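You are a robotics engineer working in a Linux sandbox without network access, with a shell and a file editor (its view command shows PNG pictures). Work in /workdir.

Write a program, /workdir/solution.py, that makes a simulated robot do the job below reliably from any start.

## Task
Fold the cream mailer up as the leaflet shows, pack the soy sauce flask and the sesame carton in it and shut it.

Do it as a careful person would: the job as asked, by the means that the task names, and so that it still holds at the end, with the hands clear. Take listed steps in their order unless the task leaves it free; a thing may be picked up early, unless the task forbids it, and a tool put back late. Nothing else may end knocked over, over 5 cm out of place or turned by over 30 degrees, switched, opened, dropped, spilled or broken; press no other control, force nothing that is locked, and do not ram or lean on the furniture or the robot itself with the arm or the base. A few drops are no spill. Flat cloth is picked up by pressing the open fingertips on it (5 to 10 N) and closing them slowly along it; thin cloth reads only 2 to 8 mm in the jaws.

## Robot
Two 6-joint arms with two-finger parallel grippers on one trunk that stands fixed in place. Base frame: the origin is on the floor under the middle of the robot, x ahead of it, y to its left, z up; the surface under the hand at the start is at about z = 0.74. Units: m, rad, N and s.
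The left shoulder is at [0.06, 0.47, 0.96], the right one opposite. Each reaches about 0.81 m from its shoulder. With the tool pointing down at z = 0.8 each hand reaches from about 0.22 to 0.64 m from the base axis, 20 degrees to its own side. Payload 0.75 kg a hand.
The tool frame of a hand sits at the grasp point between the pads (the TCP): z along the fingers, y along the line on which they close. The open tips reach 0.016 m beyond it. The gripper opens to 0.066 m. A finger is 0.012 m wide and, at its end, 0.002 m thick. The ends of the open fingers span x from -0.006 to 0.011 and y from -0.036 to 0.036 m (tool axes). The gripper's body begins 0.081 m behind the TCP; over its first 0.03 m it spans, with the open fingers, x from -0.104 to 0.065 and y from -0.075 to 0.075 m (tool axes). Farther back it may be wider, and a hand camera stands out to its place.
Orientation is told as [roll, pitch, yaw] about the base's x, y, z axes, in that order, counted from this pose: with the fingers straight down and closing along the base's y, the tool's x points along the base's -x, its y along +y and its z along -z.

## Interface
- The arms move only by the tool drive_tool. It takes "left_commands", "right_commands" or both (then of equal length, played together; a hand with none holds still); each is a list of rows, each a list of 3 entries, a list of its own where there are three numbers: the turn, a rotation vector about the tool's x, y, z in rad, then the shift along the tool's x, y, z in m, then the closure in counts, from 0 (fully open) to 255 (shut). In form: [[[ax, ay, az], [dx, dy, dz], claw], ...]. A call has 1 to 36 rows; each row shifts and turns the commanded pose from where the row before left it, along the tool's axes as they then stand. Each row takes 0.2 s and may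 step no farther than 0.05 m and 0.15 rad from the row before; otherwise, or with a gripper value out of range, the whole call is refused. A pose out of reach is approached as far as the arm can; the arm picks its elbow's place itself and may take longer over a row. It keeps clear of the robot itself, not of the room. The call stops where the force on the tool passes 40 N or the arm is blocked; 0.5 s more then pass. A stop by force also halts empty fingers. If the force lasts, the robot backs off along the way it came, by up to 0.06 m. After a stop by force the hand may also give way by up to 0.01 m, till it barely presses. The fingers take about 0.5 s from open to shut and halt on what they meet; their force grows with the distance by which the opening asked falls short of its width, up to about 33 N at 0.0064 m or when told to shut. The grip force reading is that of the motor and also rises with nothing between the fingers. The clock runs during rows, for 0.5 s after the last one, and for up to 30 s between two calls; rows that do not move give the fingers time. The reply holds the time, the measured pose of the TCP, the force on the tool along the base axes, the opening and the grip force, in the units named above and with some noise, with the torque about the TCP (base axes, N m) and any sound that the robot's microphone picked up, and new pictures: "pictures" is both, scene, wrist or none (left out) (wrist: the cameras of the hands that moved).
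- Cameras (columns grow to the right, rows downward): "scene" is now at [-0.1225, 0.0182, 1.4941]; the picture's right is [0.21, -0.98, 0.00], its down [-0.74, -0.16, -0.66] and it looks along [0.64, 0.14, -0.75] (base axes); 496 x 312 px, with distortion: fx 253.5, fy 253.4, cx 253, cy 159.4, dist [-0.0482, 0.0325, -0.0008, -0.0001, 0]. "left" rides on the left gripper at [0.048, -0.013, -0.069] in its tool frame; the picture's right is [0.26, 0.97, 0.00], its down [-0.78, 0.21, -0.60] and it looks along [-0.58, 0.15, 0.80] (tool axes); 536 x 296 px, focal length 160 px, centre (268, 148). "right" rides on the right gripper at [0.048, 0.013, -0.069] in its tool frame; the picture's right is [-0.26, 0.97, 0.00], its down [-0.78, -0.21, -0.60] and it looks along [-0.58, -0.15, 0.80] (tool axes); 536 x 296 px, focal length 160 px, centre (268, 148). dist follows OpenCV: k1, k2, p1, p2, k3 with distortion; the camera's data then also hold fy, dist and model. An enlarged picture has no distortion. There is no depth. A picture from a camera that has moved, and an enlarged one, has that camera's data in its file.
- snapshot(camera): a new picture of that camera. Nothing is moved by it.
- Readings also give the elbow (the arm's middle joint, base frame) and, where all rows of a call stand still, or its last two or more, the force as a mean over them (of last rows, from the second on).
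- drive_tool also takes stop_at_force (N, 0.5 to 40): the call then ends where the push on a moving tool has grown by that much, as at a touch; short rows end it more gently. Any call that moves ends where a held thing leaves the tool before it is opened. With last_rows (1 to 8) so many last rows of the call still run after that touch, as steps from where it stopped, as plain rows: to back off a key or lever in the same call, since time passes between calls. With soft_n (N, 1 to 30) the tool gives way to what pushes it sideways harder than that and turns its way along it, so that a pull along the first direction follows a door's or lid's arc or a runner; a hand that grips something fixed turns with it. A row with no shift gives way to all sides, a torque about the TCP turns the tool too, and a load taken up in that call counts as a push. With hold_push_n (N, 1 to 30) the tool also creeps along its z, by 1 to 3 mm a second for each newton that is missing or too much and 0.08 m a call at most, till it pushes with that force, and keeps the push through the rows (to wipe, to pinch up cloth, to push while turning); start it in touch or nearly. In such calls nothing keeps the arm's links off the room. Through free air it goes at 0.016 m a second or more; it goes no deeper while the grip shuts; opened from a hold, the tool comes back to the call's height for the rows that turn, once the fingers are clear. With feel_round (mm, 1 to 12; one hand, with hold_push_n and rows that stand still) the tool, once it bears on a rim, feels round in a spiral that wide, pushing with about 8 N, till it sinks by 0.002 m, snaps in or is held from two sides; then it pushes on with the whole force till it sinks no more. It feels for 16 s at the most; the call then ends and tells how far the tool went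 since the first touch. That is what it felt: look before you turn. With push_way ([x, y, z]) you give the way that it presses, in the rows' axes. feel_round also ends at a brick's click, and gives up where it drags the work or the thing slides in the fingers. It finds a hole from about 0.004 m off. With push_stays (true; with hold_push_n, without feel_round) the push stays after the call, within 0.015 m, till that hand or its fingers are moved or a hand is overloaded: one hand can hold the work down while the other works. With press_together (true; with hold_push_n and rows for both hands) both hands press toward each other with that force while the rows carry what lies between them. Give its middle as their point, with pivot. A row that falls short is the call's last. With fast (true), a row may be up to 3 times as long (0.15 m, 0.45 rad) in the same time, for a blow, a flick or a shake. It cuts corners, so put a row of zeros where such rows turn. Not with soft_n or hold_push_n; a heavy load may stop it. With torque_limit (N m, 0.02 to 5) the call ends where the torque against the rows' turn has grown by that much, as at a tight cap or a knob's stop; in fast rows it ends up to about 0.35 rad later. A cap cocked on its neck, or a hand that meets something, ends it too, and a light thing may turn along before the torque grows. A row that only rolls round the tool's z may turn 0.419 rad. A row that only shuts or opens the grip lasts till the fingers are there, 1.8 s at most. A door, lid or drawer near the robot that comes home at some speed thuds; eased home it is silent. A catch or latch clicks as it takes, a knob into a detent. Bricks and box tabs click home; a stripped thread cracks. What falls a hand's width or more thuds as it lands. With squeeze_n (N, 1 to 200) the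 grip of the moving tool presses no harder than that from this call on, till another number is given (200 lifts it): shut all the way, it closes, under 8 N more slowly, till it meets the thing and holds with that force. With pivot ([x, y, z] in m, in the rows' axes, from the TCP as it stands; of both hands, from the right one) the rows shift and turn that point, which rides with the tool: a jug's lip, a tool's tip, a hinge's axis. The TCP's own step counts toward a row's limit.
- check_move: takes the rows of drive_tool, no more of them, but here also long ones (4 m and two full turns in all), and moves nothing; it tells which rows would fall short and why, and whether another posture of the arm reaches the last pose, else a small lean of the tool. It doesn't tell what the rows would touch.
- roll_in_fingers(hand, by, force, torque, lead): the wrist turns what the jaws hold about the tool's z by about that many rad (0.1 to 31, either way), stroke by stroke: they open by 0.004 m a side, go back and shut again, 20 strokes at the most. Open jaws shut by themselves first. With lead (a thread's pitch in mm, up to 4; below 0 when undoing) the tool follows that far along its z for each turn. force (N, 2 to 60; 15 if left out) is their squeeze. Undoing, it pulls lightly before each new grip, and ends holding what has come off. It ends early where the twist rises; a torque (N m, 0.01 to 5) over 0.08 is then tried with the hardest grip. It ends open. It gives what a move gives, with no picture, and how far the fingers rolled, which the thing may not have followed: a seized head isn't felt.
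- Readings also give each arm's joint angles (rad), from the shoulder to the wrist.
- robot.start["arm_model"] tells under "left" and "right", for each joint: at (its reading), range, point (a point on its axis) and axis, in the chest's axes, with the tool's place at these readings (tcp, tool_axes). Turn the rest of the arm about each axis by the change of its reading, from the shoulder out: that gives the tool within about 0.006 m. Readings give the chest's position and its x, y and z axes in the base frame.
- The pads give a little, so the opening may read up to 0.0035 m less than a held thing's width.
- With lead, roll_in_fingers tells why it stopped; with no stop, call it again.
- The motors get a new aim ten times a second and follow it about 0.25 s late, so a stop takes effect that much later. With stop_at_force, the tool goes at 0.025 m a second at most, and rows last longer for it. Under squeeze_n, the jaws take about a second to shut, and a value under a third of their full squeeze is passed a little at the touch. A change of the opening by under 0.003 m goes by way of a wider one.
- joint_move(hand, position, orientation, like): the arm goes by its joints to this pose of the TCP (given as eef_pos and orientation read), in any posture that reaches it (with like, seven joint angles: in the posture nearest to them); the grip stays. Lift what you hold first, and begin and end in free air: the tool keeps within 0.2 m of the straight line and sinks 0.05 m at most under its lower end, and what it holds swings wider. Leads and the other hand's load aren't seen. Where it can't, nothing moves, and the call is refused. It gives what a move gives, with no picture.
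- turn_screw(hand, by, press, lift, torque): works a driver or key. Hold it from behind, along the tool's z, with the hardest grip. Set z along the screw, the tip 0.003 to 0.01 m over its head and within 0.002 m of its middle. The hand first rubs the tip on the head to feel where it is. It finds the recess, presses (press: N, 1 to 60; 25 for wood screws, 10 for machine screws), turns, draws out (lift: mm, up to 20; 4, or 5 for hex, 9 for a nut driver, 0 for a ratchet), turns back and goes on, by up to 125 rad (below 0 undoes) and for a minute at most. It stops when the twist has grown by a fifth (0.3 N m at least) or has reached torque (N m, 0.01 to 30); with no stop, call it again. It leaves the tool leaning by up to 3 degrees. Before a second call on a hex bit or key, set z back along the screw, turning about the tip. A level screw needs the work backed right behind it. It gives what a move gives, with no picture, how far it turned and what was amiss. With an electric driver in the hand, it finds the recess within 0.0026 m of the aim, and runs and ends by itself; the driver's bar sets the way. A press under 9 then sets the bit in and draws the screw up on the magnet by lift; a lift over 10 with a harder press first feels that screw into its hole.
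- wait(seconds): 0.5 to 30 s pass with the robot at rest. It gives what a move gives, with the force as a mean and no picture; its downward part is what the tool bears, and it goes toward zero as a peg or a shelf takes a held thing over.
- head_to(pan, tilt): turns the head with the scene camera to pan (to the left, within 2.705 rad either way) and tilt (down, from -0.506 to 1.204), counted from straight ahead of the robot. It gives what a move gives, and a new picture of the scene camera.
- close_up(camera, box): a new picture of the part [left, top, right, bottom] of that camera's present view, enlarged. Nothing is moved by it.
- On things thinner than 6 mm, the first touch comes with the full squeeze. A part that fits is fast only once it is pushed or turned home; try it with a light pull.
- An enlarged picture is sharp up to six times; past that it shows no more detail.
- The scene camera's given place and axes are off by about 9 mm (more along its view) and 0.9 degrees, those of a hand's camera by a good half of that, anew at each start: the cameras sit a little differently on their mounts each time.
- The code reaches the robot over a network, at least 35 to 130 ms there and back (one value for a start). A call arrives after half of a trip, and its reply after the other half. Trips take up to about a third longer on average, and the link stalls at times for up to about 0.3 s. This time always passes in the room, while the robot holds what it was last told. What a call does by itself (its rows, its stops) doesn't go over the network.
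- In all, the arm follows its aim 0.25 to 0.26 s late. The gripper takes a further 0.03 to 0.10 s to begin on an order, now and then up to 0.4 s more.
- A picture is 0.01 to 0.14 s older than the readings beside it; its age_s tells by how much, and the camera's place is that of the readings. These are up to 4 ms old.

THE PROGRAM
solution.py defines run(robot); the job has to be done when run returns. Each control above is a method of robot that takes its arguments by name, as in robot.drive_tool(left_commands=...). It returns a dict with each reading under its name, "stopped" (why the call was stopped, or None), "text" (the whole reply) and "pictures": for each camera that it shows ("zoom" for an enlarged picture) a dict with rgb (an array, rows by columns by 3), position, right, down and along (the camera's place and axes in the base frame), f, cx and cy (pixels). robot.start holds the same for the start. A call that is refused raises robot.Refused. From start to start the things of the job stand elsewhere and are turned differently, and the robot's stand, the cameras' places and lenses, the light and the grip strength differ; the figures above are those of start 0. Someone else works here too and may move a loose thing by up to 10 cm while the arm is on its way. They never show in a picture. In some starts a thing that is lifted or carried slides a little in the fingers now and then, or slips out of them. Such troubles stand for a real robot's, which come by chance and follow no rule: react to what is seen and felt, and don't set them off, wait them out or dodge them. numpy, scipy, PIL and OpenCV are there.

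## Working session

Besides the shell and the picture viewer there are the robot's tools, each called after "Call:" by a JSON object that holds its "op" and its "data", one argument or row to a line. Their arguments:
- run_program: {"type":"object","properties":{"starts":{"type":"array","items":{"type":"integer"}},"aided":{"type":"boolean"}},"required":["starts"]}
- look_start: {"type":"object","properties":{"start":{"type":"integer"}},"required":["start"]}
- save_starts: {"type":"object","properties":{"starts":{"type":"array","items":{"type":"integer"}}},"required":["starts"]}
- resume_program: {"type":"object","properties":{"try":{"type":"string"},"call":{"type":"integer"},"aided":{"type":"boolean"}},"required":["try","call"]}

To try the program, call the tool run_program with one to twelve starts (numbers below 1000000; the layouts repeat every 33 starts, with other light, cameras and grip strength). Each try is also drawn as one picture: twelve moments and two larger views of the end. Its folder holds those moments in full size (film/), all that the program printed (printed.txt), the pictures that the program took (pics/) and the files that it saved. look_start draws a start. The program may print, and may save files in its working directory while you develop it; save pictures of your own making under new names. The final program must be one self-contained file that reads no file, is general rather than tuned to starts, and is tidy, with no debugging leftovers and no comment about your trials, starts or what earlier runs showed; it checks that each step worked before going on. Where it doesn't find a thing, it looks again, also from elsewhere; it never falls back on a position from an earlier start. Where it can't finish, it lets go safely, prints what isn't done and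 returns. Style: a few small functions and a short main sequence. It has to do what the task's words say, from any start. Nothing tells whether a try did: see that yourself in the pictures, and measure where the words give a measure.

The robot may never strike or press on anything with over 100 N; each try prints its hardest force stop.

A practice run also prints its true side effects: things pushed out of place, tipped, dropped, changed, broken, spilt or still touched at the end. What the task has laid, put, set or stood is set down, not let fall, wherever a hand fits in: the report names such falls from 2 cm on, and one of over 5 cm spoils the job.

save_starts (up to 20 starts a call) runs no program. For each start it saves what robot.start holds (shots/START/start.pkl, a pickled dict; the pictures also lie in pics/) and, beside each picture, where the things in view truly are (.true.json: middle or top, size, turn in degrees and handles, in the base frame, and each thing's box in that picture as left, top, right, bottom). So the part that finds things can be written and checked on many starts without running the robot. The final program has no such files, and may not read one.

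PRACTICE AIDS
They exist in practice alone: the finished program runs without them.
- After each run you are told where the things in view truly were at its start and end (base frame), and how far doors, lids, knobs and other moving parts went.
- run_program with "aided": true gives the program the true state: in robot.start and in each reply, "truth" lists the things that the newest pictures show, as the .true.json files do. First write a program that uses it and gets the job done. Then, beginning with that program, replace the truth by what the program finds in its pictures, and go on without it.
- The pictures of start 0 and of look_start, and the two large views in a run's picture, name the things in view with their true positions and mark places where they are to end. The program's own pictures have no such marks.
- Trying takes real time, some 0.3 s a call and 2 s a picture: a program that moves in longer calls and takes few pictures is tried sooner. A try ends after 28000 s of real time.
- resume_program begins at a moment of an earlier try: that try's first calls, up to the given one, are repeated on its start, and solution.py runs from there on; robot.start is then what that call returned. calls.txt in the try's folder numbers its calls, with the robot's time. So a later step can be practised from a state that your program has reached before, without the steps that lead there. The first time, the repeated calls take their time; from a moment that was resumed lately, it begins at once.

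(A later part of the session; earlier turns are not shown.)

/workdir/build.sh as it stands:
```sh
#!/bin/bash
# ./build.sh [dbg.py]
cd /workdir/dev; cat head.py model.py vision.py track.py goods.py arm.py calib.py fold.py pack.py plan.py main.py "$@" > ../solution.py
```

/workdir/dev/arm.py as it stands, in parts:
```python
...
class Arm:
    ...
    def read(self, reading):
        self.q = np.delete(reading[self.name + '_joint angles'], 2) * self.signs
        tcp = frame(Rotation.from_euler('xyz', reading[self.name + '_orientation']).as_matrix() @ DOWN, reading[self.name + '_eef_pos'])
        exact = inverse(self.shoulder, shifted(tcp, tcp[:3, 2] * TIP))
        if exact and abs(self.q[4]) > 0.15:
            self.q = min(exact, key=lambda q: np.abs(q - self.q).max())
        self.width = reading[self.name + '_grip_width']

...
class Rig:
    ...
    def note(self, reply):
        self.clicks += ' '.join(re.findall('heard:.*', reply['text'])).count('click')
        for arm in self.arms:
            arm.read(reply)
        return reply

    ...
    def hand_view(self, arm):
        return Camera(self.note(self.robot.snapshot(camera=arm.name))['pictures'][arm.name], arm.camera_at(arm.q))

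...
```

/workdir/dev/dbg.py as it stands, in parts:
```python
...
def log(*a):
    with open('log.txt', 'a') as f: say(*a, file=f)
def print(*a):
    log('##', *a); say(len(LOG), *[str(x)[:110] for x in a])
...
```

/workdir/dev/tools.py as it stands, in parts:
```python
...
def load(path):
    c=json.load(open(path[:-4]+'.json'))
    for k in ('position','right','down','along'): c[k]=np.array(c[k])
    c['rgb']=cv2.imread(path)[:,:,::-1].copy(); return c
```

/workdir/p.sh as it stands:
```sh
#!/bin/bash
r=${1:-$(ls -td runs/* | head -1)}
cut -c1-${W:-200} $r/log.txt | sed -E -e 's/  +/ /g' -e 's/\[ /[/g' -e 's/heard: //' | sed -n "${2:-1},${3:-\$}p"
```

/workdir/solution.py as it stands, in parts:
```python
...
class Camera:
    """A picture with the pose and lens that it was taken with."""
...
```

```bash
cd /workdir; cat dev/pack.py dev/plan.py; cat v.py; cat dev/tv.py
```

```text
# ---------------------------------------------------------------- packing

ITEM_GRIP = tool((0.004, 0, 0.008), lean(27, 0), UP)


def seat(level):
    """Where an item is let go: along the box, this high over the table."""
    return frame(ry(np.radians(-6)) @ rz(np.pi / 2), (0.003, 0, level))


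def choose_grip(arm, pose):
    """The grip from either end of an item; the hand leans sideways as far as it must to reach."""
    grips = [(abs(tilt), pose @ frame(rz(end)) @ ITEM_GRIP @ frame(rx(np.radians(tilt))))
             for end in (0, np.pi) for tilt in range(-16, 17, 4)]
    return max(grips, key=lambda g: min(arm.ease(g[1]), arm.ease(shifted(g[1], 0.09 * UP)), 0.25) - 0.008 * g[0] + 0.01 * arm.ease(g[1]))[1]


def holds_item(arm):
    return 0.044 < arm.width < 0.057


def pick(rig, item):
    arm = rig.right
    park(rig, arm)
    pose = item.find(rig)
    grip = choose_grip(arm, pose)
    rig.jump(arm, shifted(grip, (0.12 if arm.ease(shifted(grip, 0.12 * UP)) > 0.03 else 0.09) * UP))
    rig.move({arm: [at(shifted(grip, 0.04 * UP), OPEN)]})
    score, seen = item.match(rig.hand_view(arm), pose, 0.018, 0.2)
    require(score > 0.22 and gap(seen, pose)[0] < 0.009, f'the {item.name} is not where it was')
    rig.move({arm: [shifted(grip, 0.015 * UP), grip]})
    rig.move({arm: PINCH})
    require(holds_item(arm), f'the {item.name} is not in the jaws')
    arm.rest = grip
    rig.move({arm: [shifted(grip, 0.02 * UP), shifted(grip, 0.09 * UP)]})


def put(rig, item, M, level):
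    arm, T = rig.right, M @ seat(level) @ ITEM_GRIP
    over = shifted(T, M[:3, :3] @ (-0.018, 0, 0.095 - level))
    way = [shifted(over, -0.15 * M[:3, 1]), over, shifted(T, (0.055 - level) * UP - 0.003 * M[:3, 0])]
    rig.move({arm: way[:2]})
    require(holds_item(arm), f'the {item.name} slipped')
    arm.rest = None
    rig.move({arm: [way[2], T]})
    rig.move({arm: [at(opening=min(arm.width + 0.011, OPEN)), at(), at()]})
    rig.move({arm: way[::-1]})


def packed(box, item, level):
    """Whether the item is seen in the box, lying at this level."""
    M = box.look()
    camera = box.rig.zoom(apply(M, [(0, -0.11, 0), (0, 0.11, 0.066)]))
    return max(item.match(camera, M @ frame(rz(end), (0, 0, level)), 0.03, 0.45)[0] for end in (-np.pi / 2, np.pi / 2)) > 0.36


def pack(rig, box, item, level, drop):
    """Lay the item in the box at this level; it is let go a little higher."""
    if not packed(box, item, level):
        pick(rig, item)
        put(rig, item, box.look(), level + drop)
        require(packed(box, item, level), f'the {item.name} is not in the mailer')


# ---------------------------------------------------------------- shutting

WALL = 88
BOX_PIN = tool((-0.033, -0.092, 0.071), lean(62, 90), UP)


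def wing_grip(M, side, angle, out=0.0, up=0.0):
    """The hand at a lid wing that is folded by this angle: one finger on the wing, the other behind the lid."""
    s = SIDES[side]
    panels = folded({'back': WALL, side + ' wing': angle})
    front = apply(panels[side + ' wing'], (0.194, s * 0.128, -np.interp(angle, (40, 100), (0.003, 0))))
    back = apply(panels['lid'], (0.194, 0, -np.interp(angle, (0, 60, 110, 150), (0, 0.012, 0.008, 0))))
    opening = max(back[0] - front[0], SHUT)
    return at(M @ tool(front + (opening / 2, s * out, up), lean(68, -s * 90), UP), opening)


def fold_wing(rig, box, arm):
    """Fold a wing flat against the lid and keep both in the jaws."""
    M, side = box.pose, arm.name
    rig.move({arm: [wing_grip(M, side, -35, 0.07, 0.03), wing_grip(M, side, -35), wing_grip(M, side, -10)]})
    rig.insist(arm, [wing_grip(M, side, angle) for angle in range(15, 151, 15)])
    arm.bias = 0.0
    rig.move({arm: [at(), wing_grip(M, side, 165), wing_grip(M, side, 175), *PINCH]})
    box.expect({side + ' wing': 172})
    require(0.0045 < arm.width < 0.012, f'the {side} wing is not folded')


def flap_grip(flap):
    return folded({'back': WALL, 'flap': flap})['flap'] @ tool((0.273, 0.06, CARD / 2), -LEFT, AHEAD)


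def crease_flap(rig, box):
    arm, M, start = rig.left, box.pose, box['flap'] * (box['flap'] > 10)
    grip = M @ flap_grip(start)
    rig.move({arm: [at(backed(grip, 0.1), OPEN), backed(grip, 0.045), grip, *PINCH]})
    require(arm.width > PINCHED, 'the flap is not in the jaws')
    rig.move({arm: [M @ flap_grip(angle) for angle in range(10, 131, 15) if angle > start]})
    rig.move({arm: [M @ flap_grip(angle) for angle in (110, 90, 70)] + [at(opening=0.035), at(), backed(M @ flap_grip(70), 0.1)]})
    box.expect({'flap': 63})
    box.look('flap', held=True)
    require(box['flap'] > 50, 'the flap is not folded')


def fold_wings_and_flap(rig, box):
    """One hand holds the lid while the other folds."""
    L, R = rig.arms
    take_lid(rig, L, box.look('left wing', 'right wing', 'flap'), WALL)
    rig.move({L: [at(press=10), at(press=20)]})
    box.look(held=True)
    fold_wing(rig, box, R)
    rig.move({L: leave_lid(L), R: [at(press=10), at(press=20)]})
    box.look(held=True)
    if box['flap'] < 50:
        crease_flap(rig, box)
    fold_wing(rig, box, L)
    rig.move({arm: [at(press=0)] + [wing_grip(box.pose, arm.name, angle) for angle in (160, 140, 120, 100, 80)] +
              [wing_grip(box.pose, arm.name, 80, 0.08, 0.02)] for arm in rig.arms})
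    box.expect({'left wing': 100, 'right wing': 104})
    box.look('left wing', 'right wing')
    require(min(box['left wing'], box['right wing']) > 80, 'a wing stands out')


def tuck_grip(M, lid, flap, tilt=None):
    """The left hand astride the lid's front crease: one finger on the flap, the other on the lid.

    With a tilt given, the jaws are open and only the finger on the lid is placed."""
    panels = folded({'back': np.interp(lid, (0, 15), (85, 91)), 'lid': lid, 'flap': flap})
    front, back = apply(panels['flap'], (0.2756, 0, 0)), apply(panels['lid'], (0.2076, 0, 0))
    span = back - front
    opening = OPEN if tilt is not None else min(np.linalg.norm(span), OPEN)
    tilt = np.arctan2(span[2], span[0]) if tilt is None else np.radians(tilt)
    hand = tool((-opening / 2, 0, 0), lean(np.interp(np.degrees(tilt), (-45, 0), (46, 5)), -90), LEFT)
    return at(M @ frame(ry(-tilt), back) @ hand, opening)


def shut_lid(rig, box):
    """The right hand pins the box by a wall; the left one brings the lid down, squeezes the flap in behind the front wall, and presses."""
    L, R = rig.arms
    M = box.look('lid')
    rig.touch(R, M @ BOX_PIN, [at(M @ shifted(BOX_PIN, (0, -0.04, 0.04)), 0.03)])
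    rig.move({R: [at(press=10), at(press=20)]})
    M = box.look()
    start = tuck_grip(M, -4, 45)[0]
    behind = shifted(backed(start, 0.04), 0.01 * UP)
    rig.move({L: [at(shifted(behind, 0.15 * M[:3, 1] + 0.03 * UP), OPEN), behind, start]})
    rig.move({L: [tuck_grip(M, lid, 50) for lid in (4, 12, 20)]})
    rig.insist(L, [tuck_grip(M, *angles) for angles in ((28, 52), (35, 56), (39, 70), (42, 85), (45, 98), (48, 108), (51, 112),
                                                        (56, 112), (60, 112), (64, 111), (68, 108))])
    L.bias = 0.0
    rig.move({L: [tuck_grip(M, 70, 98), tuck_grip(M, 71, 0, 18)]})
    rig.move({L: [tuck_grip(M, 76, 0, 10)], R: [at(press=0), shifted(R.aim, -0.05 * M[:3, 1] + 0.03 * UP)]})
    rig.move({L: [tuck_grip(M, lid, 90, tilt) for lid, tilt in ((82, 3), (88, -3), (92, -5))] + [at(press=5)]})
    box.expect({'back': 90.5, 'lid': 91, 'flap': 88})
    rig.wait(8)
    rig.move({L: [at(shifted(L.aim, 0.03 * UP), press=0), shifted(L.aim, 0.12 * UP)]})
    for arm in rig.arms:
        park(rig, arm)
    box.look('lid')
    require(box['lid'] > 85, 'the lid is not shut')

# ---------------------------------------------------------------- where to work

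class Room:
    """What bounds the free part of the table: its near edge, where the blank ends, and the board with the goods."""

    def __init__(self, blank, board):
        self.edge = apply(blank, [(*p, 0) for p in PANELS['front'][3]])[:, 0].min()
        self.board = np.array([(*point, TABLE) for point, _ in around(board, 0.01)])

    def clearance(self, M, near, right):
        """The room, in m, around the mailer while it reaches that far to the front and to the right."""
        x, y, _ = apply(np.linalg.inv(M), self.board).T
        return min(np.maximum(np.abs(x) - 0.062, -right - y).min(), apply(M, (-near, 0, 0))[0] - self.edge + 0.01)


def least_ease(needs, M):
    return min(arm.ease(M @ T) for arm, T in needs)


def choose_place(wish, needs, clearance):
    """The mailer's pose nearest the wish at which the arms reach all the needed poses with ease, and which is clear."""
    def cost(x):
        M = planar(*x)
        return np.linalg.norm((x - wish) * (1, 1, 0.15)) + 4 * max(0.2 - least_ease(needs, M), 0) ** 2 + 150 * max(0.02 - clearance(M), 0) ** 2

    best = np.array(wish)
    for step in (0.03, 0.015, 0.008, 0.004):
        best = min((best + step * np.multiply(d, (1, 1, 5)) for d in itertools.product((0, -1, 1), repeat=3)), key=cost)
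    return planar(*best)


def swing_needs(arm, end, walls):
    return [(arm, ear_grip(end, wall)) for wall in walls]


def take_needs(arm, end):
    return [(arm, shifted(ear_grip(end, 0), (0, 0.045, z))) for z in (0, 0.05)] + swing_needs(arm, end, (0, 30, 60))


def side_needs(arm, height):
    ears = [shifted(ear_push(arm.name, end, 80, angle), height * UP) for end in ENDS for angle in (-28, 70, 155)]
    rolls = [roll_grip(np.eye(4), arm.name, *angles)[0] for angles in ((34, 14), (91, 50), (89, 145))]
    return [(arm, T) for T in ears + rolls + [wall_grip(np.eye(4), arm.name, 0.04, 0.02)[0]]]


def plan_places(rig, box):
    """Where the mailer is to be for raising the front wall, for the left side, and for all the rest."""
    L, R, here = *rig.arms, np.eye(4)
    room = rig.room = Room(box.pose, find_board(rig))
    front = swing_needs(L, 'back', (90, 165)) + take_needs(L, 'front') + [(L, straddle(-0.09, EAR_TIP, 0.05, tilt)) for tilt in (0, 54)]
    left = (swing_needs(L, 'front', (90, 165)) + side_needs(L, 0) + [(L, panel_grip(outer, 0, 20)) for outer in (10, 90)] +
            [(R, lid_grip('right', wall, -12)) for wall in (76, 104)] + [(R, PANEL_HOLD)])
    rest = (side_needs(R, LIFT) + [(R, shifted(seat(z) @ ITEM_GRIP, -0.018 * AHEAD)) for z in (0.014, 0.1)] + [(R, BOX_PIN)] +
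            [(arm, wing_grip(here, arm.name, angle)[0]) for arm in rig.arms for angle in (-35, 175)] +
            [(L, flap_grip(angle)) for angle in (0, 130)] + [(L, tuck_grip(here, *angles)[0]) for angles in ((-4, 45), (51, 112), (92, 90, -5))])
    return (choose_place((0.43, 0.18, -0.26), front, lambda M: room.clearance(M, 0.125, 0.24)),
            choose_place((0.39, 0.18, -0.21), left, lambda M: room.clearance(M, 0.07, 0.24)),
            choose_place((0.355, 0.115, 0.23), rest, lambda M: room.clearance(M, 0.06, 0.11)))
"view log pictures of the last (or given) run: v.py [run] [o] idx..."
import sys,os
exec(open('/workdir/dev/geo.py').read())
a=sys.argv[1:]
run=a.pop(0) if a and a[0].startswith('runs') else max(glob.glob('/workdir/runs/*'),key=os.path.getmtime)
ov=bool(a and a[0]=='o' and a.pop(0))
LOG=pickle.load(open(run+'/log.pkl','rb'))
ims=[]
for i in (map(int,a) if a else range(len(LOG))):
    e=LOG[i]; cam=Camera.__new__(Camera); cam.__dict__.update(e['cam']); img=cam.rgb[...,::-1].copy()
    if ov:
        for h in e['hands']: overlay(img,cam,*h)
    cv2.putText(img,f"{i} {e['label']}",(3,14),0,0.5,(0,0,255),1); ims.append(img)
sheet(ims,3 if len(ims)>4 else 2)
import pickle,os,sys,glob,time
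for f in 'head model vision arm calib track'.split(): exec(open('/workdir/dev/'+f+'.py').read())
np.set_printoptions(precision=1,suppress=True,linewidth=200)
PIV = {'cream mailer': (0, 0), 'cream mailer front wall': (-0.059, 0), 'cream mailer back wall': (0.059, 0), 'cream mailer left outer wall': (0, 0.0982), 'cream mailer right outer wall': (0, -0.0982)}
def true_pose(truth):
    th = {t['name']: t for t in truth}
    a = np.array([PIV[n] for n in PIV if n in th]); b = np.array([th[n].get('pivot', th[n]['centre'])[:2] for n in PIV if n in th])
    a0, b0 = a - a.mean(0), b - b.mean(0)
    h = np.arctan2((a0[:, 0] * b0[:, 1] - a0[:, 1] * b0[:, 0]).sum(), (a0 * b0).sum())
    if len(a) < 3: h = np.radians(th['cream mailer']['yaw'] + 90)
    return planar(*(b.mean(0) - rz(h)[:2, :2] @ a.mean(0)), h)
def panel_name(n):
    return n[13:].replace('wall top', 'top').replace(' wall', '').replace('lid wing', 'wing').replace('tuck flap', 'flap')
def cam_of(e):
    c=Camera.__new__(Camera); c.__dict__.update(e['cam']); return c
def true_angles(e): return {panel_name(t['name']):t['now'] for t in e['truth'] if 'now' in t}
def picture(cam,M,ang,label='',k=2):
    img=cv2.resize(cam.rgb[...,::-1],None,fx=k,fy=k,interpolation=cv2.INTER_CUBIC); o=Outline(cam,M,ang); m=o.at(M,ang)
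    px,n=edge_normals(cam,cam.pose,*m); f,_,ok=find_edges(cam,cam.pose,*m,2)
    for p,q,g in zip(px,f,ok):
        c=(0,200,0) if g and np.linalg.norm(p-q)<0.8 else (0,0,255) if g else (255,0,0)
        cv2.circle(img,tuple(np.int32(16*((p+.5)*k-.5))),24,c,-1,cv2.LINE_AA,4)
    cv2.putText(img,label,(3,14),0,0.5,(0,255,255),1); return img
def sheet(ims,cols=3,out='/tmp/a.png'):
    ims=list(ims)+[ims[0]*0]*(-len(ims)%cols)
    cv2.imwrite(out,np.vstack([np.hstack(ims[i:i+cols]) for i in range(0,len(ims),cols)]))
def states(L):
    "yield (entry, nominal angles, loose, held)"
    a={}; n=0; prev=''
    for i,e in enumerate(L):
        lab=e['label']; use=lab in('over','raised','carried','released','held','ear done','let go','left done','open','packed','flap','wings','pinned','shut','end')
        if lab=='held' and prev=='peak': use=False
        if lab=='raised': a['left front ear' if 'back' in a else 'left back ear']=25
        if lab=='released' and prev=='held':
            end='front' if 'back' in a else 'back'; a.update({end:86,f'left {end} ear':3,f'right {end} ear':-10})
            if end=='front': a['back']=80
        if lab=='ear done':
            side='right' if 'left inner' in a else 'left'; end=prev.split()[0]; a[f'{side} {end} ear']=90
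            if side=='left': a[end]=74
            else: use=False
        if lab=='lid' and 'left inner' not in a: a['back']=80
        if lab=='let go':
            if prev=='back nudged': a.update({'back':86,'front':80,'left outer':47})
            else: use=False
        if lab=='nudged': a['front']=87
        if lab=='left done': a.update({'left outer':90,'left top':83,'left inner':97,'front':85,'back':85.5})
        if lab=='open': a.update({'right outer':90,'right top':83,'right inner':97})
        if lab=='squeezed' and 'right wing' not in a: a['right wing']=172
        if lab=='flap': a['flap']=63
        if lab=='wings': a.update({'left wing':100,'right wing':104})
        if lab=='shut': a.update({'lid':91,'flap':88,'back':90.5})
        held=lab=='left done' or (lab=='held' and prev in('lid','squeezed')) or lab=='flap'
        prev=lab
        if use:
            loose=[k for k in a if k.split()[-1] in('ear','wing','flap','lid') and not (k.endswith('ear') and k.split()[0]+' inner' in a)]
            if 'left inner' not in a: loose+=[k for k in ('front','back') if k in a]
            if 'back' in a and 'lid' not in a: loose.append('lid')
            if a.get('left outer')==47: loose.append('left outer')
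            yield i,e,dict(a),loose,held
```

```bash
cd /workdir; python3 - <<'E'
import re
s=open('dev/arm.py').read()
s=s.replace("Camera(self.note(self.robot.snapshot(camera=arm.name))['pictures']","Camera(self.robot.snapshot(camera=arm.name)['pictures']")
open('dev/arm.py','w').write(s)
E
grep -n "hand_view" -A1 dev/arm.py; ./build.sh dbg.py; python3 -c "import ast;ast.parse(open('solution.py').read())"; cat dev/geo.py | head -70; grep -n "wait(" dev/aided_056.py
```

```text
172:    def hand_view(self, arm):
173-        return Camera(self.robot.snapshot(camera=arm.name)['pictures'][arm.name], arm.camera_at(arm.q))
exec(open('/workdir/dev/lib.py').read())
from scipy.spatial import ConvexHull
import itertools
def box(x,y,z): return np.array(list(itertools.product(x,y,z)),float)
def pieces(width, side=1):
    P={}
    for n,s in (('f+',1),('f-',-1)):
        w=width/2
        P[n]=np.array([(x,s*(w+d),0) for x in(-0.006,0.006) for d in(0,0.002)]+[(x,s*(w+d),-0.09) for x in(-0.026,0.026) for d in(0,0.036)])
    P['rail']=box((-0.028,0.028),(-0.075,0.075),(-0.097,-0.125))
    P['motor']=box((-0.03,0.03),(-0.035,0.035),(-0.125,-0.24))
    P['d405']=box((-0.104,-0.028),(-0.024,0.024),(-0.10,-0.15))
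    P['cam']=box((0.028,0.065),(-0.013*side-0.016,-0.013*side+0.016),(-0.083,-0.115))
    return P
_c={}
def hulls(width,side):
    k=(round(width,3),side)
    if k not in _c: _c[k]={n:(p,np.unique(ConvexHull(p).equations.round(6),axis=0)) for n,p in pieces(*k).items()}
    return _c[k]
GRID={}
for n,(_,_,_,o) in PANELS.items():
    o=np.array(o); lo,hi=o.min(0),o.max(0)
    g=[(x,y) for x in np.arange(lo[0],hi[0],0.005) for y in np.arange(lo[1],hi[1],0.005) if within(o,(x,y))]
    for a,b in zip(o,np.roll(o,-1,0)):
        g+=[a+t*(b-a) for t in np.linspace(0,1,2+int(np.linalg.norm(b-a)/0.003))]
    GRID[n]=np.c_[np.array(g),np.full(len(g),CARD/2)]
def clear(T,width,angles,side=1,limit=0.008):
    "T in mailer frame -> {(piece,panel): mm} under limit"
    F=folded(angles); inv=np.linalg.inv(T); out={}
    for pn,(p,eq) in hulls(width,side).items():
        z=apply(T,p)[:,2].min()
        if z<limit: out[pn+'/table']=round(z*1000)
        for n,g in GRID.items():
            q=apply(inv@F[n],g); d=(q@eq[:,:3].T+eq[:,3]).max(1).min()-CARD/2
            if d<limit: out[pn+'/'+n]=round(d*1000)
    return out
def render(angles,hands,eye=(-0.5,0.45,0.5),at=(0,0.03,0.06),f=700,size=(420,340),label=''):
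    z=unit(np.array(at)-eye); x=unit(np.cross(z,UP)); y=np.cross(z,x); R=np.c_[x,y,z]
    W,H=size; img=np.full((H,W,3),(110,140,170),np.uint8); zb=np.full((H,W),9.0)
    uu,vv=np.meshgrid((np.arange(W)-W/2)/f,(np.arange(H)-H/2)/f)
    def poly(P,col,edge=True):
        d=(P-eye)@R; uv=np.round(d[:,:2]/d[:,2:]*f+(W/2,H/2)).astype(np.int32)
        n=sum(np.cross(d[i]-d[0],d[i+1]-d[0]) for i in range(1,len(d)-1)); n=unit(n)
        m=np.zeros((H,W),np.uint8); cv2.fillPoly(m,[uv],1)
        if edge: cv2.polylines(m,[uv],True,2)
        dep=(n@d[0])/(n[0]*uu+n[1]*vv+n[2]+1e-9); dep=np.clip(dep,d[:,2].min(),d[:,2].max())
        ok=(m>0)&(dep<zb); zb[ok]=dep[ok]
        img[ok]=np.array(col)*(0.55+0.45*abs(n@unit((0.3,0.6,0.7)))); img[ok&(m==2)]=40
    F=folded(angles)
    for n,p in PANELS.items(): poly(apply(F[n],[(*q,CARD/2) for q in p[3]]),(215,240,250))
    for T,w,side in hands:
        for pn,p in pieces(w,side).items():
            h=ConvexHull(p)
            for s in h.simplices: poly(apply(T,p[s]),(200,120,90) if side>0 else (90,120,220),False)
    cv2.putText(img,label,(3,14),0,0.45,(0,0,0),1)
    return img
def sheet(ims,cols=3,out='/tmp/a.png'):
    ims=list(ims)+[ims[0]*0]*(-len(ims)%cols)
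    cv2.imwrite(out,np.vstack([np.hstack(ims[i:i+cols]) for i in range(0,len(ims),cols)]))
def overlay(img,cam,T,w,side,col=(0,255,0)):
    for pn,p in pieces(w,side).items():
        uv=cam.project(apply(T,p)); cv2.polylines(img,[cv2.convexHull(np.int32(np.round(uv)))],True,col,1)
694:    rig.robot.wait(seconds=7)
803:    rig.robot.wait(seconds=12)
952:    rig.robot.wait(seconds=8)
```

Call:
{"op": "run_program", "data": {
  "starts": [9],
  "aided": true
}}

```text
start 9: the program ran to its end; ended at 173 s after 110 calls; force stops 0; side effects: none; picture: runs/058_start9/film.png
truly, at the start (base frame, m): cream mailer middle [0.471, 0.287, 0.741], turned -64.0 degrees; soy sauce flask middle [0.619, -0.222, 0.759], turned -172.0 degrees; cream mailer inside top [0.474, 0.289, 0.743], turned -64.0 degrees; sesame carton middle [0.533, -0.233, 0.758], turned -179.0 degrees; cream mailer front wall middle [0.388, 0.248, 0.741], turned to 0.0 degrees (shut 90.0, open 0.0); cream mailer right front ear middle [0.441, 0.139, 0.741], turned to -0.0 degrees (shut 90.0, open 0.0); cream mailer left front ear middle [0.336, 0.357, 0.741], turned to -0.0 degrees (shut 90.0, open 0.0); cream mailer left outer wall middle [0.414, 0.406, 0.741], turned to -0.0 degrees (shut 90.0, open 0.0); cream mailer left wall top middle [0.398, 0.44, 0.741], turned to 0.0 degrees (shut 90.0, open 0.0); cream mailer right inner wall middle [0.56, 0.103, 0.741], turned to 0.0 degrees (shut 90.0, open 0.0); yellow board middle [0.577, -0.224, 0.744], turned -175.0 degrees; cream mailer right wall top middle [0.544, 0.135, 0.741], turned to 0.0 degrees (shut 90.0, open 0.0); cream mailer right outer wall middle [0.528, 0.169, 0.741], turned to -0.0 degrees (shut 90.0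, open 0.0); cream mailer back wall middle [0.554, 0.328, 0.741], turned to -0.0 degrees (shut 90.0, open 0.0); cream mailer left inner wall middle [0.382, 0.472, 0.741], turned to 0.0 degrees (shut 90.0, open 0.0); cream mailer left back ear middle [0.5, 0.436, 0.741], turned to 0.0 degrees (shut 90.0, open 0.0)
truly, at the end (base frame, m): cream mailer middle [0.484, 0.254, 0.742], turned -67.0 degrees; soy sauce flask middle [0.619, -0.222, 0.759], turned -172.0 degrees; cream mailer inside top [0.488, 0.255, 0.743], turned -67.0 degrees; sesame carton middle [0.533, -0.233, 0.758], turned -179.0 degrees; cream mailer left inner wall middle [0.404, 0.443, 0.742], turned to -0.1 degrees (shut 90.0, open 0.0); cream mailer left front ear middle [0.353, 0.33, 0.742], turned to 0.1 degrees (shut 90.0, open 0.0); cream mailer left wall top middle [0.418, 0.409, 0.742], turned to -0.1 degrees (shut 90.0, open 0.0); cream mailer left outer wall middle [0.433, 0.375, 0.742], turned to 0.2 degrees (shut 90.0, open 0.0); cream mailer left back ear middle [0.521, 0.401, 0.743], turned to 3.0 degrees (shut 90.0, open 0.0); cream mailer front wall middle [0.399, 0.218, 0.742], turned to 0.0 degrees (shut 90.0, open 0.0); cream mailer left lid wing middle [0.61, 0.428, 0.742], turned to 0.4 degrees (shut 90.0, open 0.0); cream mailer back wall middle [0.57, 0.29, 0.742], turned to -0.0 degrees (shut 90.0, open 0.0)
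truly, parts that move: cream mailer front wall turns from 90 (shut) to 0 (open) degrees: 0 at the start, 0 to 0 on the way, 0 at the end; cream mailer right front ear turns from 90 (shut) to 0 (open) degrees: -0 at the start, -0 to -0 on the way, -0 at the end; cream mailer left front ear turns from 90 (shut) to 0 (open) degrees: -0 at the start, -0 to 0.1 on the way, 0.1 at the end; cream mailer left outer wall turns from 90 (shut) to 0 (open) degrees: -0 at the start, -0 to 0.5 on the way, 0.2 at the end; cream mailer left wall top turns from 90 (shut) to 0 (open) degrees: 0 at the start, -0.1 to 0 on the way, -0.1 at the end; cream mailer right inner wall turns from 90 (shut) to 0 (open) degrees: 0 at the start, 0 to 0 on the way, 0 at the end; cream mailer right wall top turns from 90 (shut) to 0 (open) degrees: 0 at the start, 0 to 0 on the way, 0 at the end; cream mailer right outer wall turns from 90 (shut) to 0 (open) degrees: -0 at the start, -0 to -0 on the way, -0 at the end
11 raise_wall: the left arm cannot reach [0.533 0.395 0.767]
15 raise_wall: the left arm cannot reach [0.533 0.393 0.767]
19 raise_wall: the left arm cannot reach [0.536 0.388 0.766]
20 Not done: folding the mailer, packing the flask, packing the carton, shutting the mailer (the left arm cannot
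```

```bash
cd /workdir; ./p.sh runs/058_start9
```

```text
0 LOOK calibrate:845 6s d=0,0,-0.0 t0 | L-99,227,261 w66.2 fit 0.95 
1 LOOK calibrate:854 33s d=-0,0,0.0 t0 | L-97,230,261 w66.2 fit 0.94 
2 LOOK calibrate:845 33s d=-0,0,0.0 t0 | L-83,224,262 w66.2 fit 0.95 
3 LOOK calibrate:854 58s d=-0,-0,-0.0 t0 | L-85,225,261 w66.2 fit 0.95 
 place [0.456 0.18 ] -16.0 ease 0.28 clear 0.015
 place [0.405 0.177] -13.0 ease 0.20 clear 0.016
 place [0.396 0.096] 12.0 ease 0.19 clear 0.017
4 LOOK raise_wall:936 62s d=-0,-0,0.0 t0 | L61,211,102 w66.2 fit 0.95 b?-0 
5 LOOK raise_ear:879 65s d=-0,-0,0.0 t0 | L90,119,73 w66.2 fit 0.92 
6 LOOK raise_ear:890 78s d=0,0,-0.3 t0 | L86,142,85 w65.8 fit 0.88 lbe?16 
7 take_ear:904 85s d=-3,-16,-2.1 t0 | L95,118,26 w50.0 
8 take_ear:905 87s d=-3,-19,-2.1 t0 | L96,117,26 w0.1 
9 LOOK raise_ear:879 96s d=0,-0,0.2 t0 | L87,142,70 w65.7 fit 0.97 
10 FAILED raise_ear:887 102s d=0,0,0.2 t0 lbe=5 | L88,124,2 w52.9 
## raise_wall: the left arm cannot reach [0.533 0.395 0.767]
11 before let_go 102s d=0,0,0.2 t0 | L88,124,2 w52.9 
12 LOOK raise_wall:936 120s d=-0,0,-0.1 t0 | L60,215,104 w66.4 fit 0.98 b?-0 
13 LOOK raise_ear:879 123s d=-0,0,-0.1 t0 | L89,120,72 w66.4 fit 0.95 
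14 FAILED raise_ear:887 129s d=1,-2,0.3 t0 | L87,123,3 w51.9 
## raise_wall: the left arm cannot reach [0.533 0.393 0.767]
15 before let_go 129s d=1,-2,0.3 t0 | L87,123,3 w51.9 
16 LOOK raise_wall:936 147s d=-0,0,-0.1 t0 | L60,217,100 w65.9 fit 0.97 b?-0 
17 LOOK raise_ear:879 150s d=-0,0,-0.1 t0 | L90,120,70 w65.9 fit 0.95 
18 FAILED raise_ear:887 157s d=0,-2,0.3 t0 | L88,123,3 w52.3 
## raise_wall: the left arm cannot reach [0.536 0.388 0.766]
19 before let_go 157s d=0,-2,0.3 t0 | L88,123,3 w52.3 
## Not done: folding the mailer, packing the flask, packing the carton, shutting the mailer (the left arm cannot reach [0.536 0.388 0.766]).
```

View /workdir/runs/058_start9/film.png

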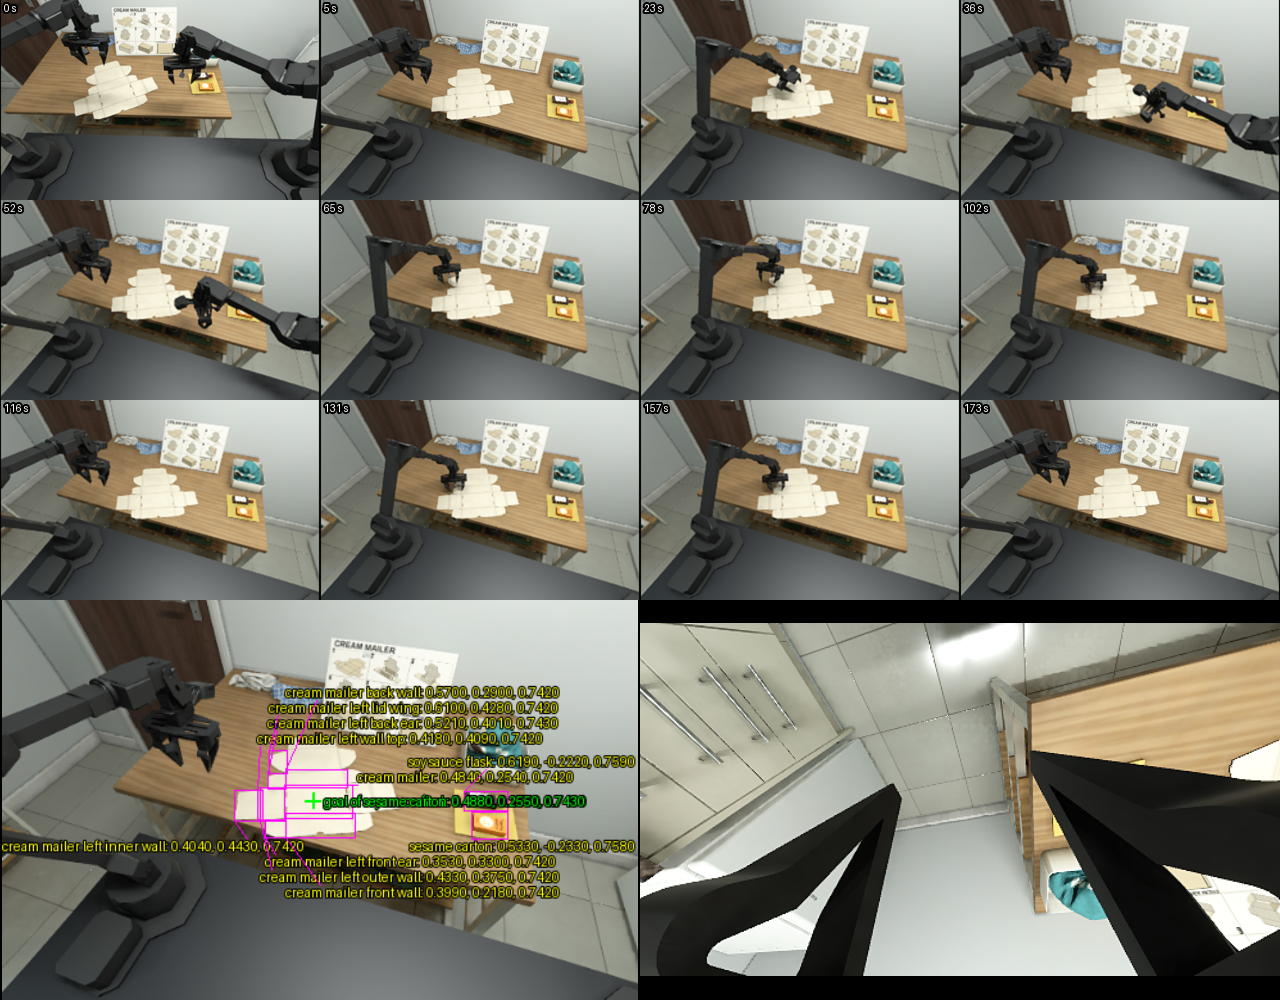

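```bash
cd /workdir; sed -n '/^def straddle/,/^def ear_push/p' dev/aided_056.py
```

```text
def straddle(x, crease, edge, opening, tilt):
    """The upright hand with its outer fingertip at a panel's left edge; a tilt above 0 turns both about the crease."""
    dip, rise = np.radians(min(tilt, 0)), np.radians(max(tilt, 0))
    inner = (x, edge - opening - crease, max(CARD, -opening * np.sin(dip)))
    return frame(rx(rise), (0, crease, 0)) @ frame(rx(dip), inner) @ tool((0, opening / 2, 0), -UP, -AHEAD)


def raise_edge(rig, M, x, dip):
    """Press on a flat left ear with one finger, squeeze its edge with the other and tilt it up."""
    arm, crease, edge, top = rig.left, 0.095, 0.1494, 54
    start = M @ straddle(x, crease, edge + 0.003, OPEN, dip)
    off = rig.touch(arm, start, [at(shifted(start, 0.07 * UP), OPEN)])
    M = shifted(M, off - 0.5 * M[:3, 1] * (off @ M[:3, 1]))
    rig.move({arm: [at(press=11), at(press=19)]})
    dip -= np.clip(np.degrees(np.arcsin(arm.pose[2, 1])) - dip, -1, 1)
    rig.move({arm: [at(M @ straddle(x, crease, edge, opening, tilt), opening)
                    for tilt, opening in ((dip, 0.0625), (dip, 0.059), (dip, 0.056), (dip, 0.056), (dip + 0.9, 0.052), (dip + 1.8, 0.048), (dip + 1.8, 0.048))]})
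    opening = 0.048
    rig.move({arm: [M @ straddle(x, crease, edge, opening, tilt) for tilt in np.linspace(3, top, 9)] + [at(press=14)] + [at()] * 6})
    rig.move({arm: [at(opening=OPEN, press=0), backed(arm.aim, 0.02),
                    shifted(M @ straddle(x, crease, edge + 0.02, OPEN, top / 3), 0.07 * UP)]})


def lift(rig, M, end):
    for dip in (-2.4, -3.1, -1.7, -2.4, -3.8, -1.0):
        try:
            raise_edge(rig, M, 0.09 if end == 'back' else -0.09, dip)
        except Stopped:
            rig.move({rig.left: [at(opening=OPEN), shifted(rig.left.aim, 0.08 * UP)]})
        M = look(rig, M, 'raised')
        if rig.angles[f'left {end} ear'] > 18:
            return M
    raise Failed('an ear could not be raised')


def ear_pinch(end, wall, slant=40):
    """The left hand's pose on the left ear of the front or back wall, with the wall raised by this angle."""
    name, sign, slant = f'left {end} ear', 1 if end == 'back' else -1, np.radians(slant)
    ear = np.interp(wall, (0, 30, 90, 150, 170), (47, 38, 3, -17, -35))
    grip = tool((sign * 0.096, 0.128, CARD / 2), (-sign * np.sin(slant), -np.cos(slant), 0), sign * AHEAD if slant else -AHEAD)
    return folded({end: wall, name: ear})[name] @ grip


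def backed(T, distance):
    return shifted(T, -distance * T[:3, 2])


def take_ear(rig, M, P):
    """Come in level, one finger under the raised ear, and pinch it."""
    outside = shifted(P, 0.045 * M[:3, 1])
    rig.move({rig.left: [at(shifted(outside, 0.05 * UP), 0.05), shifted(outside, 0.01 * UP), outside, P]})
    show(rig, M, 'around'); print(rig.left.width)
    rig.move({rig.left: [at(opening=SHUT), at(), at()]})
    show(rig, M, 'pinched'); print(rig.left.width)
    assert rig.left.width > 0.0012


def leave_ear(rig, M):
    outside = shifted(rig.left.aim, 0.045 * M[:3, 1])
    rig.move({rig.left: [at(opening=0.045), outside, shifted(outside, 0.04 * UP)]})


def lid_grip(side, wall, lid):
    s = SIDES[side]
    return folded({'back': wall, 'lid': lid})['lid'] @ tool((0.19, s * 0.064, CARD / 2), (-0.17, -s, 0), s * AHEAD)


def take_lid(rig, M, wall):
    grip = M @ lid_grip('right', wall, 0)
    rig.move({rig.right: [at(shifted(backed(grip, 0.1), 0.03 * UP), OPEN), backed(grip, 0.09), grip, at(opening=SHUT), at(), at()]})
    show(rig, M, 'lid'); print(rig.right.width)
    rig.move({rig.right: [at(press=6)] + [M @ lid_grip('right', wall + t * (90 - wall), -12 * t) for t in (0.33, 0.67, 1)]})


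def leave_lid(rig):
    rig.move({rig.right: [at(opening=0.04, press=0), at(), backed(rig.right.aim, 0.1)]})


def hold_panel(rig, M):
    """The right hand presses the flat right side panel on the table."""
    T = M @ PANEL_HOLD
    rig.touch(rig.right, T, [at(shifted(T, 0.1 * UP), OPEN)])
    rig.move({rig.right: [at(press=20)]})


def nudge_front(rig, M):
    def tips(x, z):
        return M @ tool((x, 0.05, z), lean(20, -90), -AHEAD)
    rig.move({rig.left: [at(tips(-0.105, 0.13), SHUT), tips(-0.105, 0.05), tips(-0.085, 0.048), tips(-0.066, 0.048), at(), at()]})
    show(rig, M, 'nudged')
    rig.move({rig.left: [tips(-0.08, 0.05), tips(-0.09, 0.06), tips(-0.09, 0.13)]})


def ear_push(side, end, wall, angle):
```

```bash
cd /workdir; ls runs/058_start9; sed -n 30,50p runs/058_start9/calls.txt | cut -c1-220; python3 - <<'E'
import pickle,numpy as np
L=pickle.load(open('/workdir/runs/058_start9/log.pkl','rb'))
for i in (5,6,7,8,9,10):
    print(i,[(t['name'][13:],round(t['now'],1)) for t in L[i]['truth'] if 'now' in t and abs(t['now'])>0.5])
E
```

```text
calls.txt
data.pkl
film
film.png
log.pkl
log.txt
pics
printed.txt
solution.py
30 44.2 s joint_move
31 44.3 s snapshot
32 48.7 s joint_move
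33 48.8 s snapshot
34 52.2 s joint_move
35 52.3 s snapshot
36 54.6 s joint_move
37 54.7 s snapshot
38 57.7 s joint_move
39 57.8 s close_up
40 58.7 s snapshot
41 61.9 s drive_tool
42 62.0 s close_up
43 64.7 s drive_tool
44 64.8 s close_up
45 67.5 s drive_tool
46 68.7 s drive_tool
47 71.3 s drive_tool
48 75.2 s drive_tool
49 77.7 s drive_tool
50 77.8 s close_up
5 []
6 [('left back ear', 3.4)]
7 [('left back ear', 3.1)]
8 [('left back ear', 3.2)]
9 [('left back ear', 3.2)]
10 [('left back ear', 5.0)]
```

```bash
cd /workdir; cat dev/dry.py; ls shots | head -3; ls shots/9 2>/dev/null
```

```text
"offline dry run of solution.py (built WITHOUT dbg) on seen layouts: kinematics only.  python3 dev/dry.py [-v] layouts..."
import sys,pickle,json,glob,itertools
import numpy as np
exec(open('/workdir/solution.py').read())
args=sys.argv[1:]; V=bool(args and args[0]=='-v' and args.pop(0))
LAY=pickle.load(open('/workdir/dev/layouts.pkl','rb'))
def tag():
    f=sys._getframe(2)
    while f.f_code.co_name in('move','touch','insist','<listcomp>','play'): f=f.f_back
    return f.f_code.co_name
_t=Arm.target
def target(self,T,o,p):
    last=self.posture(self.aim); r=_t(self,T,o,p); q=self.posture(T)
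    if np.abs(q-last).max()>0.45: print('!! fast joint',tag(),self.name,np.degrees(q).round())
    TRACE.append((self.name,T,o,q,tag())); return r
Arm.target=target
def play(self,rows,**kw):
    self.clicks+=2; n=max(len(r) for r in rows.values()); CLOCK[0]+=0.2*n+0.6*np.ceil(n/36)
    for a in rows:
        for t in rows[a]:
            r=a.row(*t)
            if np.linalg.norm(r[0])>0.15 or np.linalg.norm(r[1])>0.05: print('!! long row',tag(),a.name,np.linalg.norm(r[0]),np.linalg.norm(r[1]))
        a.q=a.posture(a.aim); a.width=a.opening or (0.05 if tag() in('pick','put') else 0.008)
    if V: print('  %.0fs'%CLOCK[0],tag(),*[np.degrees(a.q).round().astype(int) for a in self.arms])
Rig.play=play
def jump(self,arm,T):
    arm.q=arm.posture(T); arm.command=arm.q; arm.aim=T; CLOCK[0]+=2.5
Rig.jump=jump
Rig.wait=lambda self,s: CLOCK.__setitem__(0,CLOCK[0]+s)
Rig.hand_view=lambda self,a: None
class Fake:
    class Refused(Exception): pass
Mailer.look=lambda self,*a,**k: self.pose
def calibrate(*a): pass
def find_blank(rig):
    m=l['cream mailer']; return planar(*m['centre'][:2],np.radians(m['yaw']+90))
def find_board(rig):
    f,c=l['soy sauce flask'],l['sesame carton']
    return apply(planar(*(np.add(f['centre'],c['centre'])/2)[:2],np.radians(f['yaw']-3)),[(*p,0) for p in rectangle(-.085,-.085,.085,.085)])[:,:2]
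def true_item(n): return frame(rz(np.radians(l[n]['yaw']+90)),(*l[n]['centre'][:2],0.748))
Item.find=lambda self,rig: true_item(self.name)
Item.match=lambda self,cam,pose,*a: (1,pose)
flip=itertools.cycle((False,True))
def packed(*a): return next(flip)
_choose = choose_place
def choose_place(wish, needs, clearance):
    M = _choose(wish, needs, clearance)
    print('  %d,%d,%d e%.2f c%d' % (*1000*M[:2, 3], np.degrees(heading_of(M)), least_ease(needs, M), 1000*clearance(M)),end=''); return M
_cg=choose_grip
def choose_grip(arm,pose):
    g=_cg(arm,pose); print('  grip tilt %.0f e%.2f'%(np.degrees(np.arcsin(g[2,1])),arm.ease(shifted(g,0.09*UP))),end=''); return g
corners=np.array(list(itertools.product((-0.028,0.028),(-0.075,0.075),(-0.097,-0.125)))+list(itertools.product((-0.104,),(-0.024,0.024),(-0.1,-0.15)))+list(itertools.product((0.065,),(-0.03,0.03),(-0.083,-0.115)))+list(itertools.product((-0.035,0.035),(-0.035,0.035),(-0.24,))))
for n in (map(int,args) if args else LAY):
    l=LAY[n]; TRACE=[]; CLOCK=[0.0]
    r=Fake(); r.start=pickle.load(open(f'/workdir/shots/{n}/start.pkl','rb'))
    print('==',n,end='')
    run(r); print('  time %.0f'%CLOCK[0])
    seen=set()
    for nm,T,o,q,tg in TRACE:
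        P=apply(T,corners)
        if P[:,2].min()<TABLE+0.004 and (tg,nm,'t') not in seen: seen.add((tg,nm,'t')); print('!! table',tg,nm,round(P[:,2].min()-TABLE,3))
        if ((P[:,0]<0.19)&(P[:,2]<0.845)).any() and (tg,nm,'p') not in seen: seen.add((tg,nm,'p')); print('!! platform',tg,nm)
        for it,size in ((FLASK.name,(.119,.05)),(CARTON.name,(.085,.052))):
            d=apply(np.linalg.inv(true_item(it)),np.r_[P,T[None,:3,3]])
            if nm=='right' and tg not in('pick','put') and ((np.abs(d[:,:2])<np.array(size)/2+0.02).all(1)&(d[:,2]<0.035)).any() and (tg,it) not in seen: seen.add((tg,it)); print('!! near',it,tg)
0
1
10
pics
start.pkl
```

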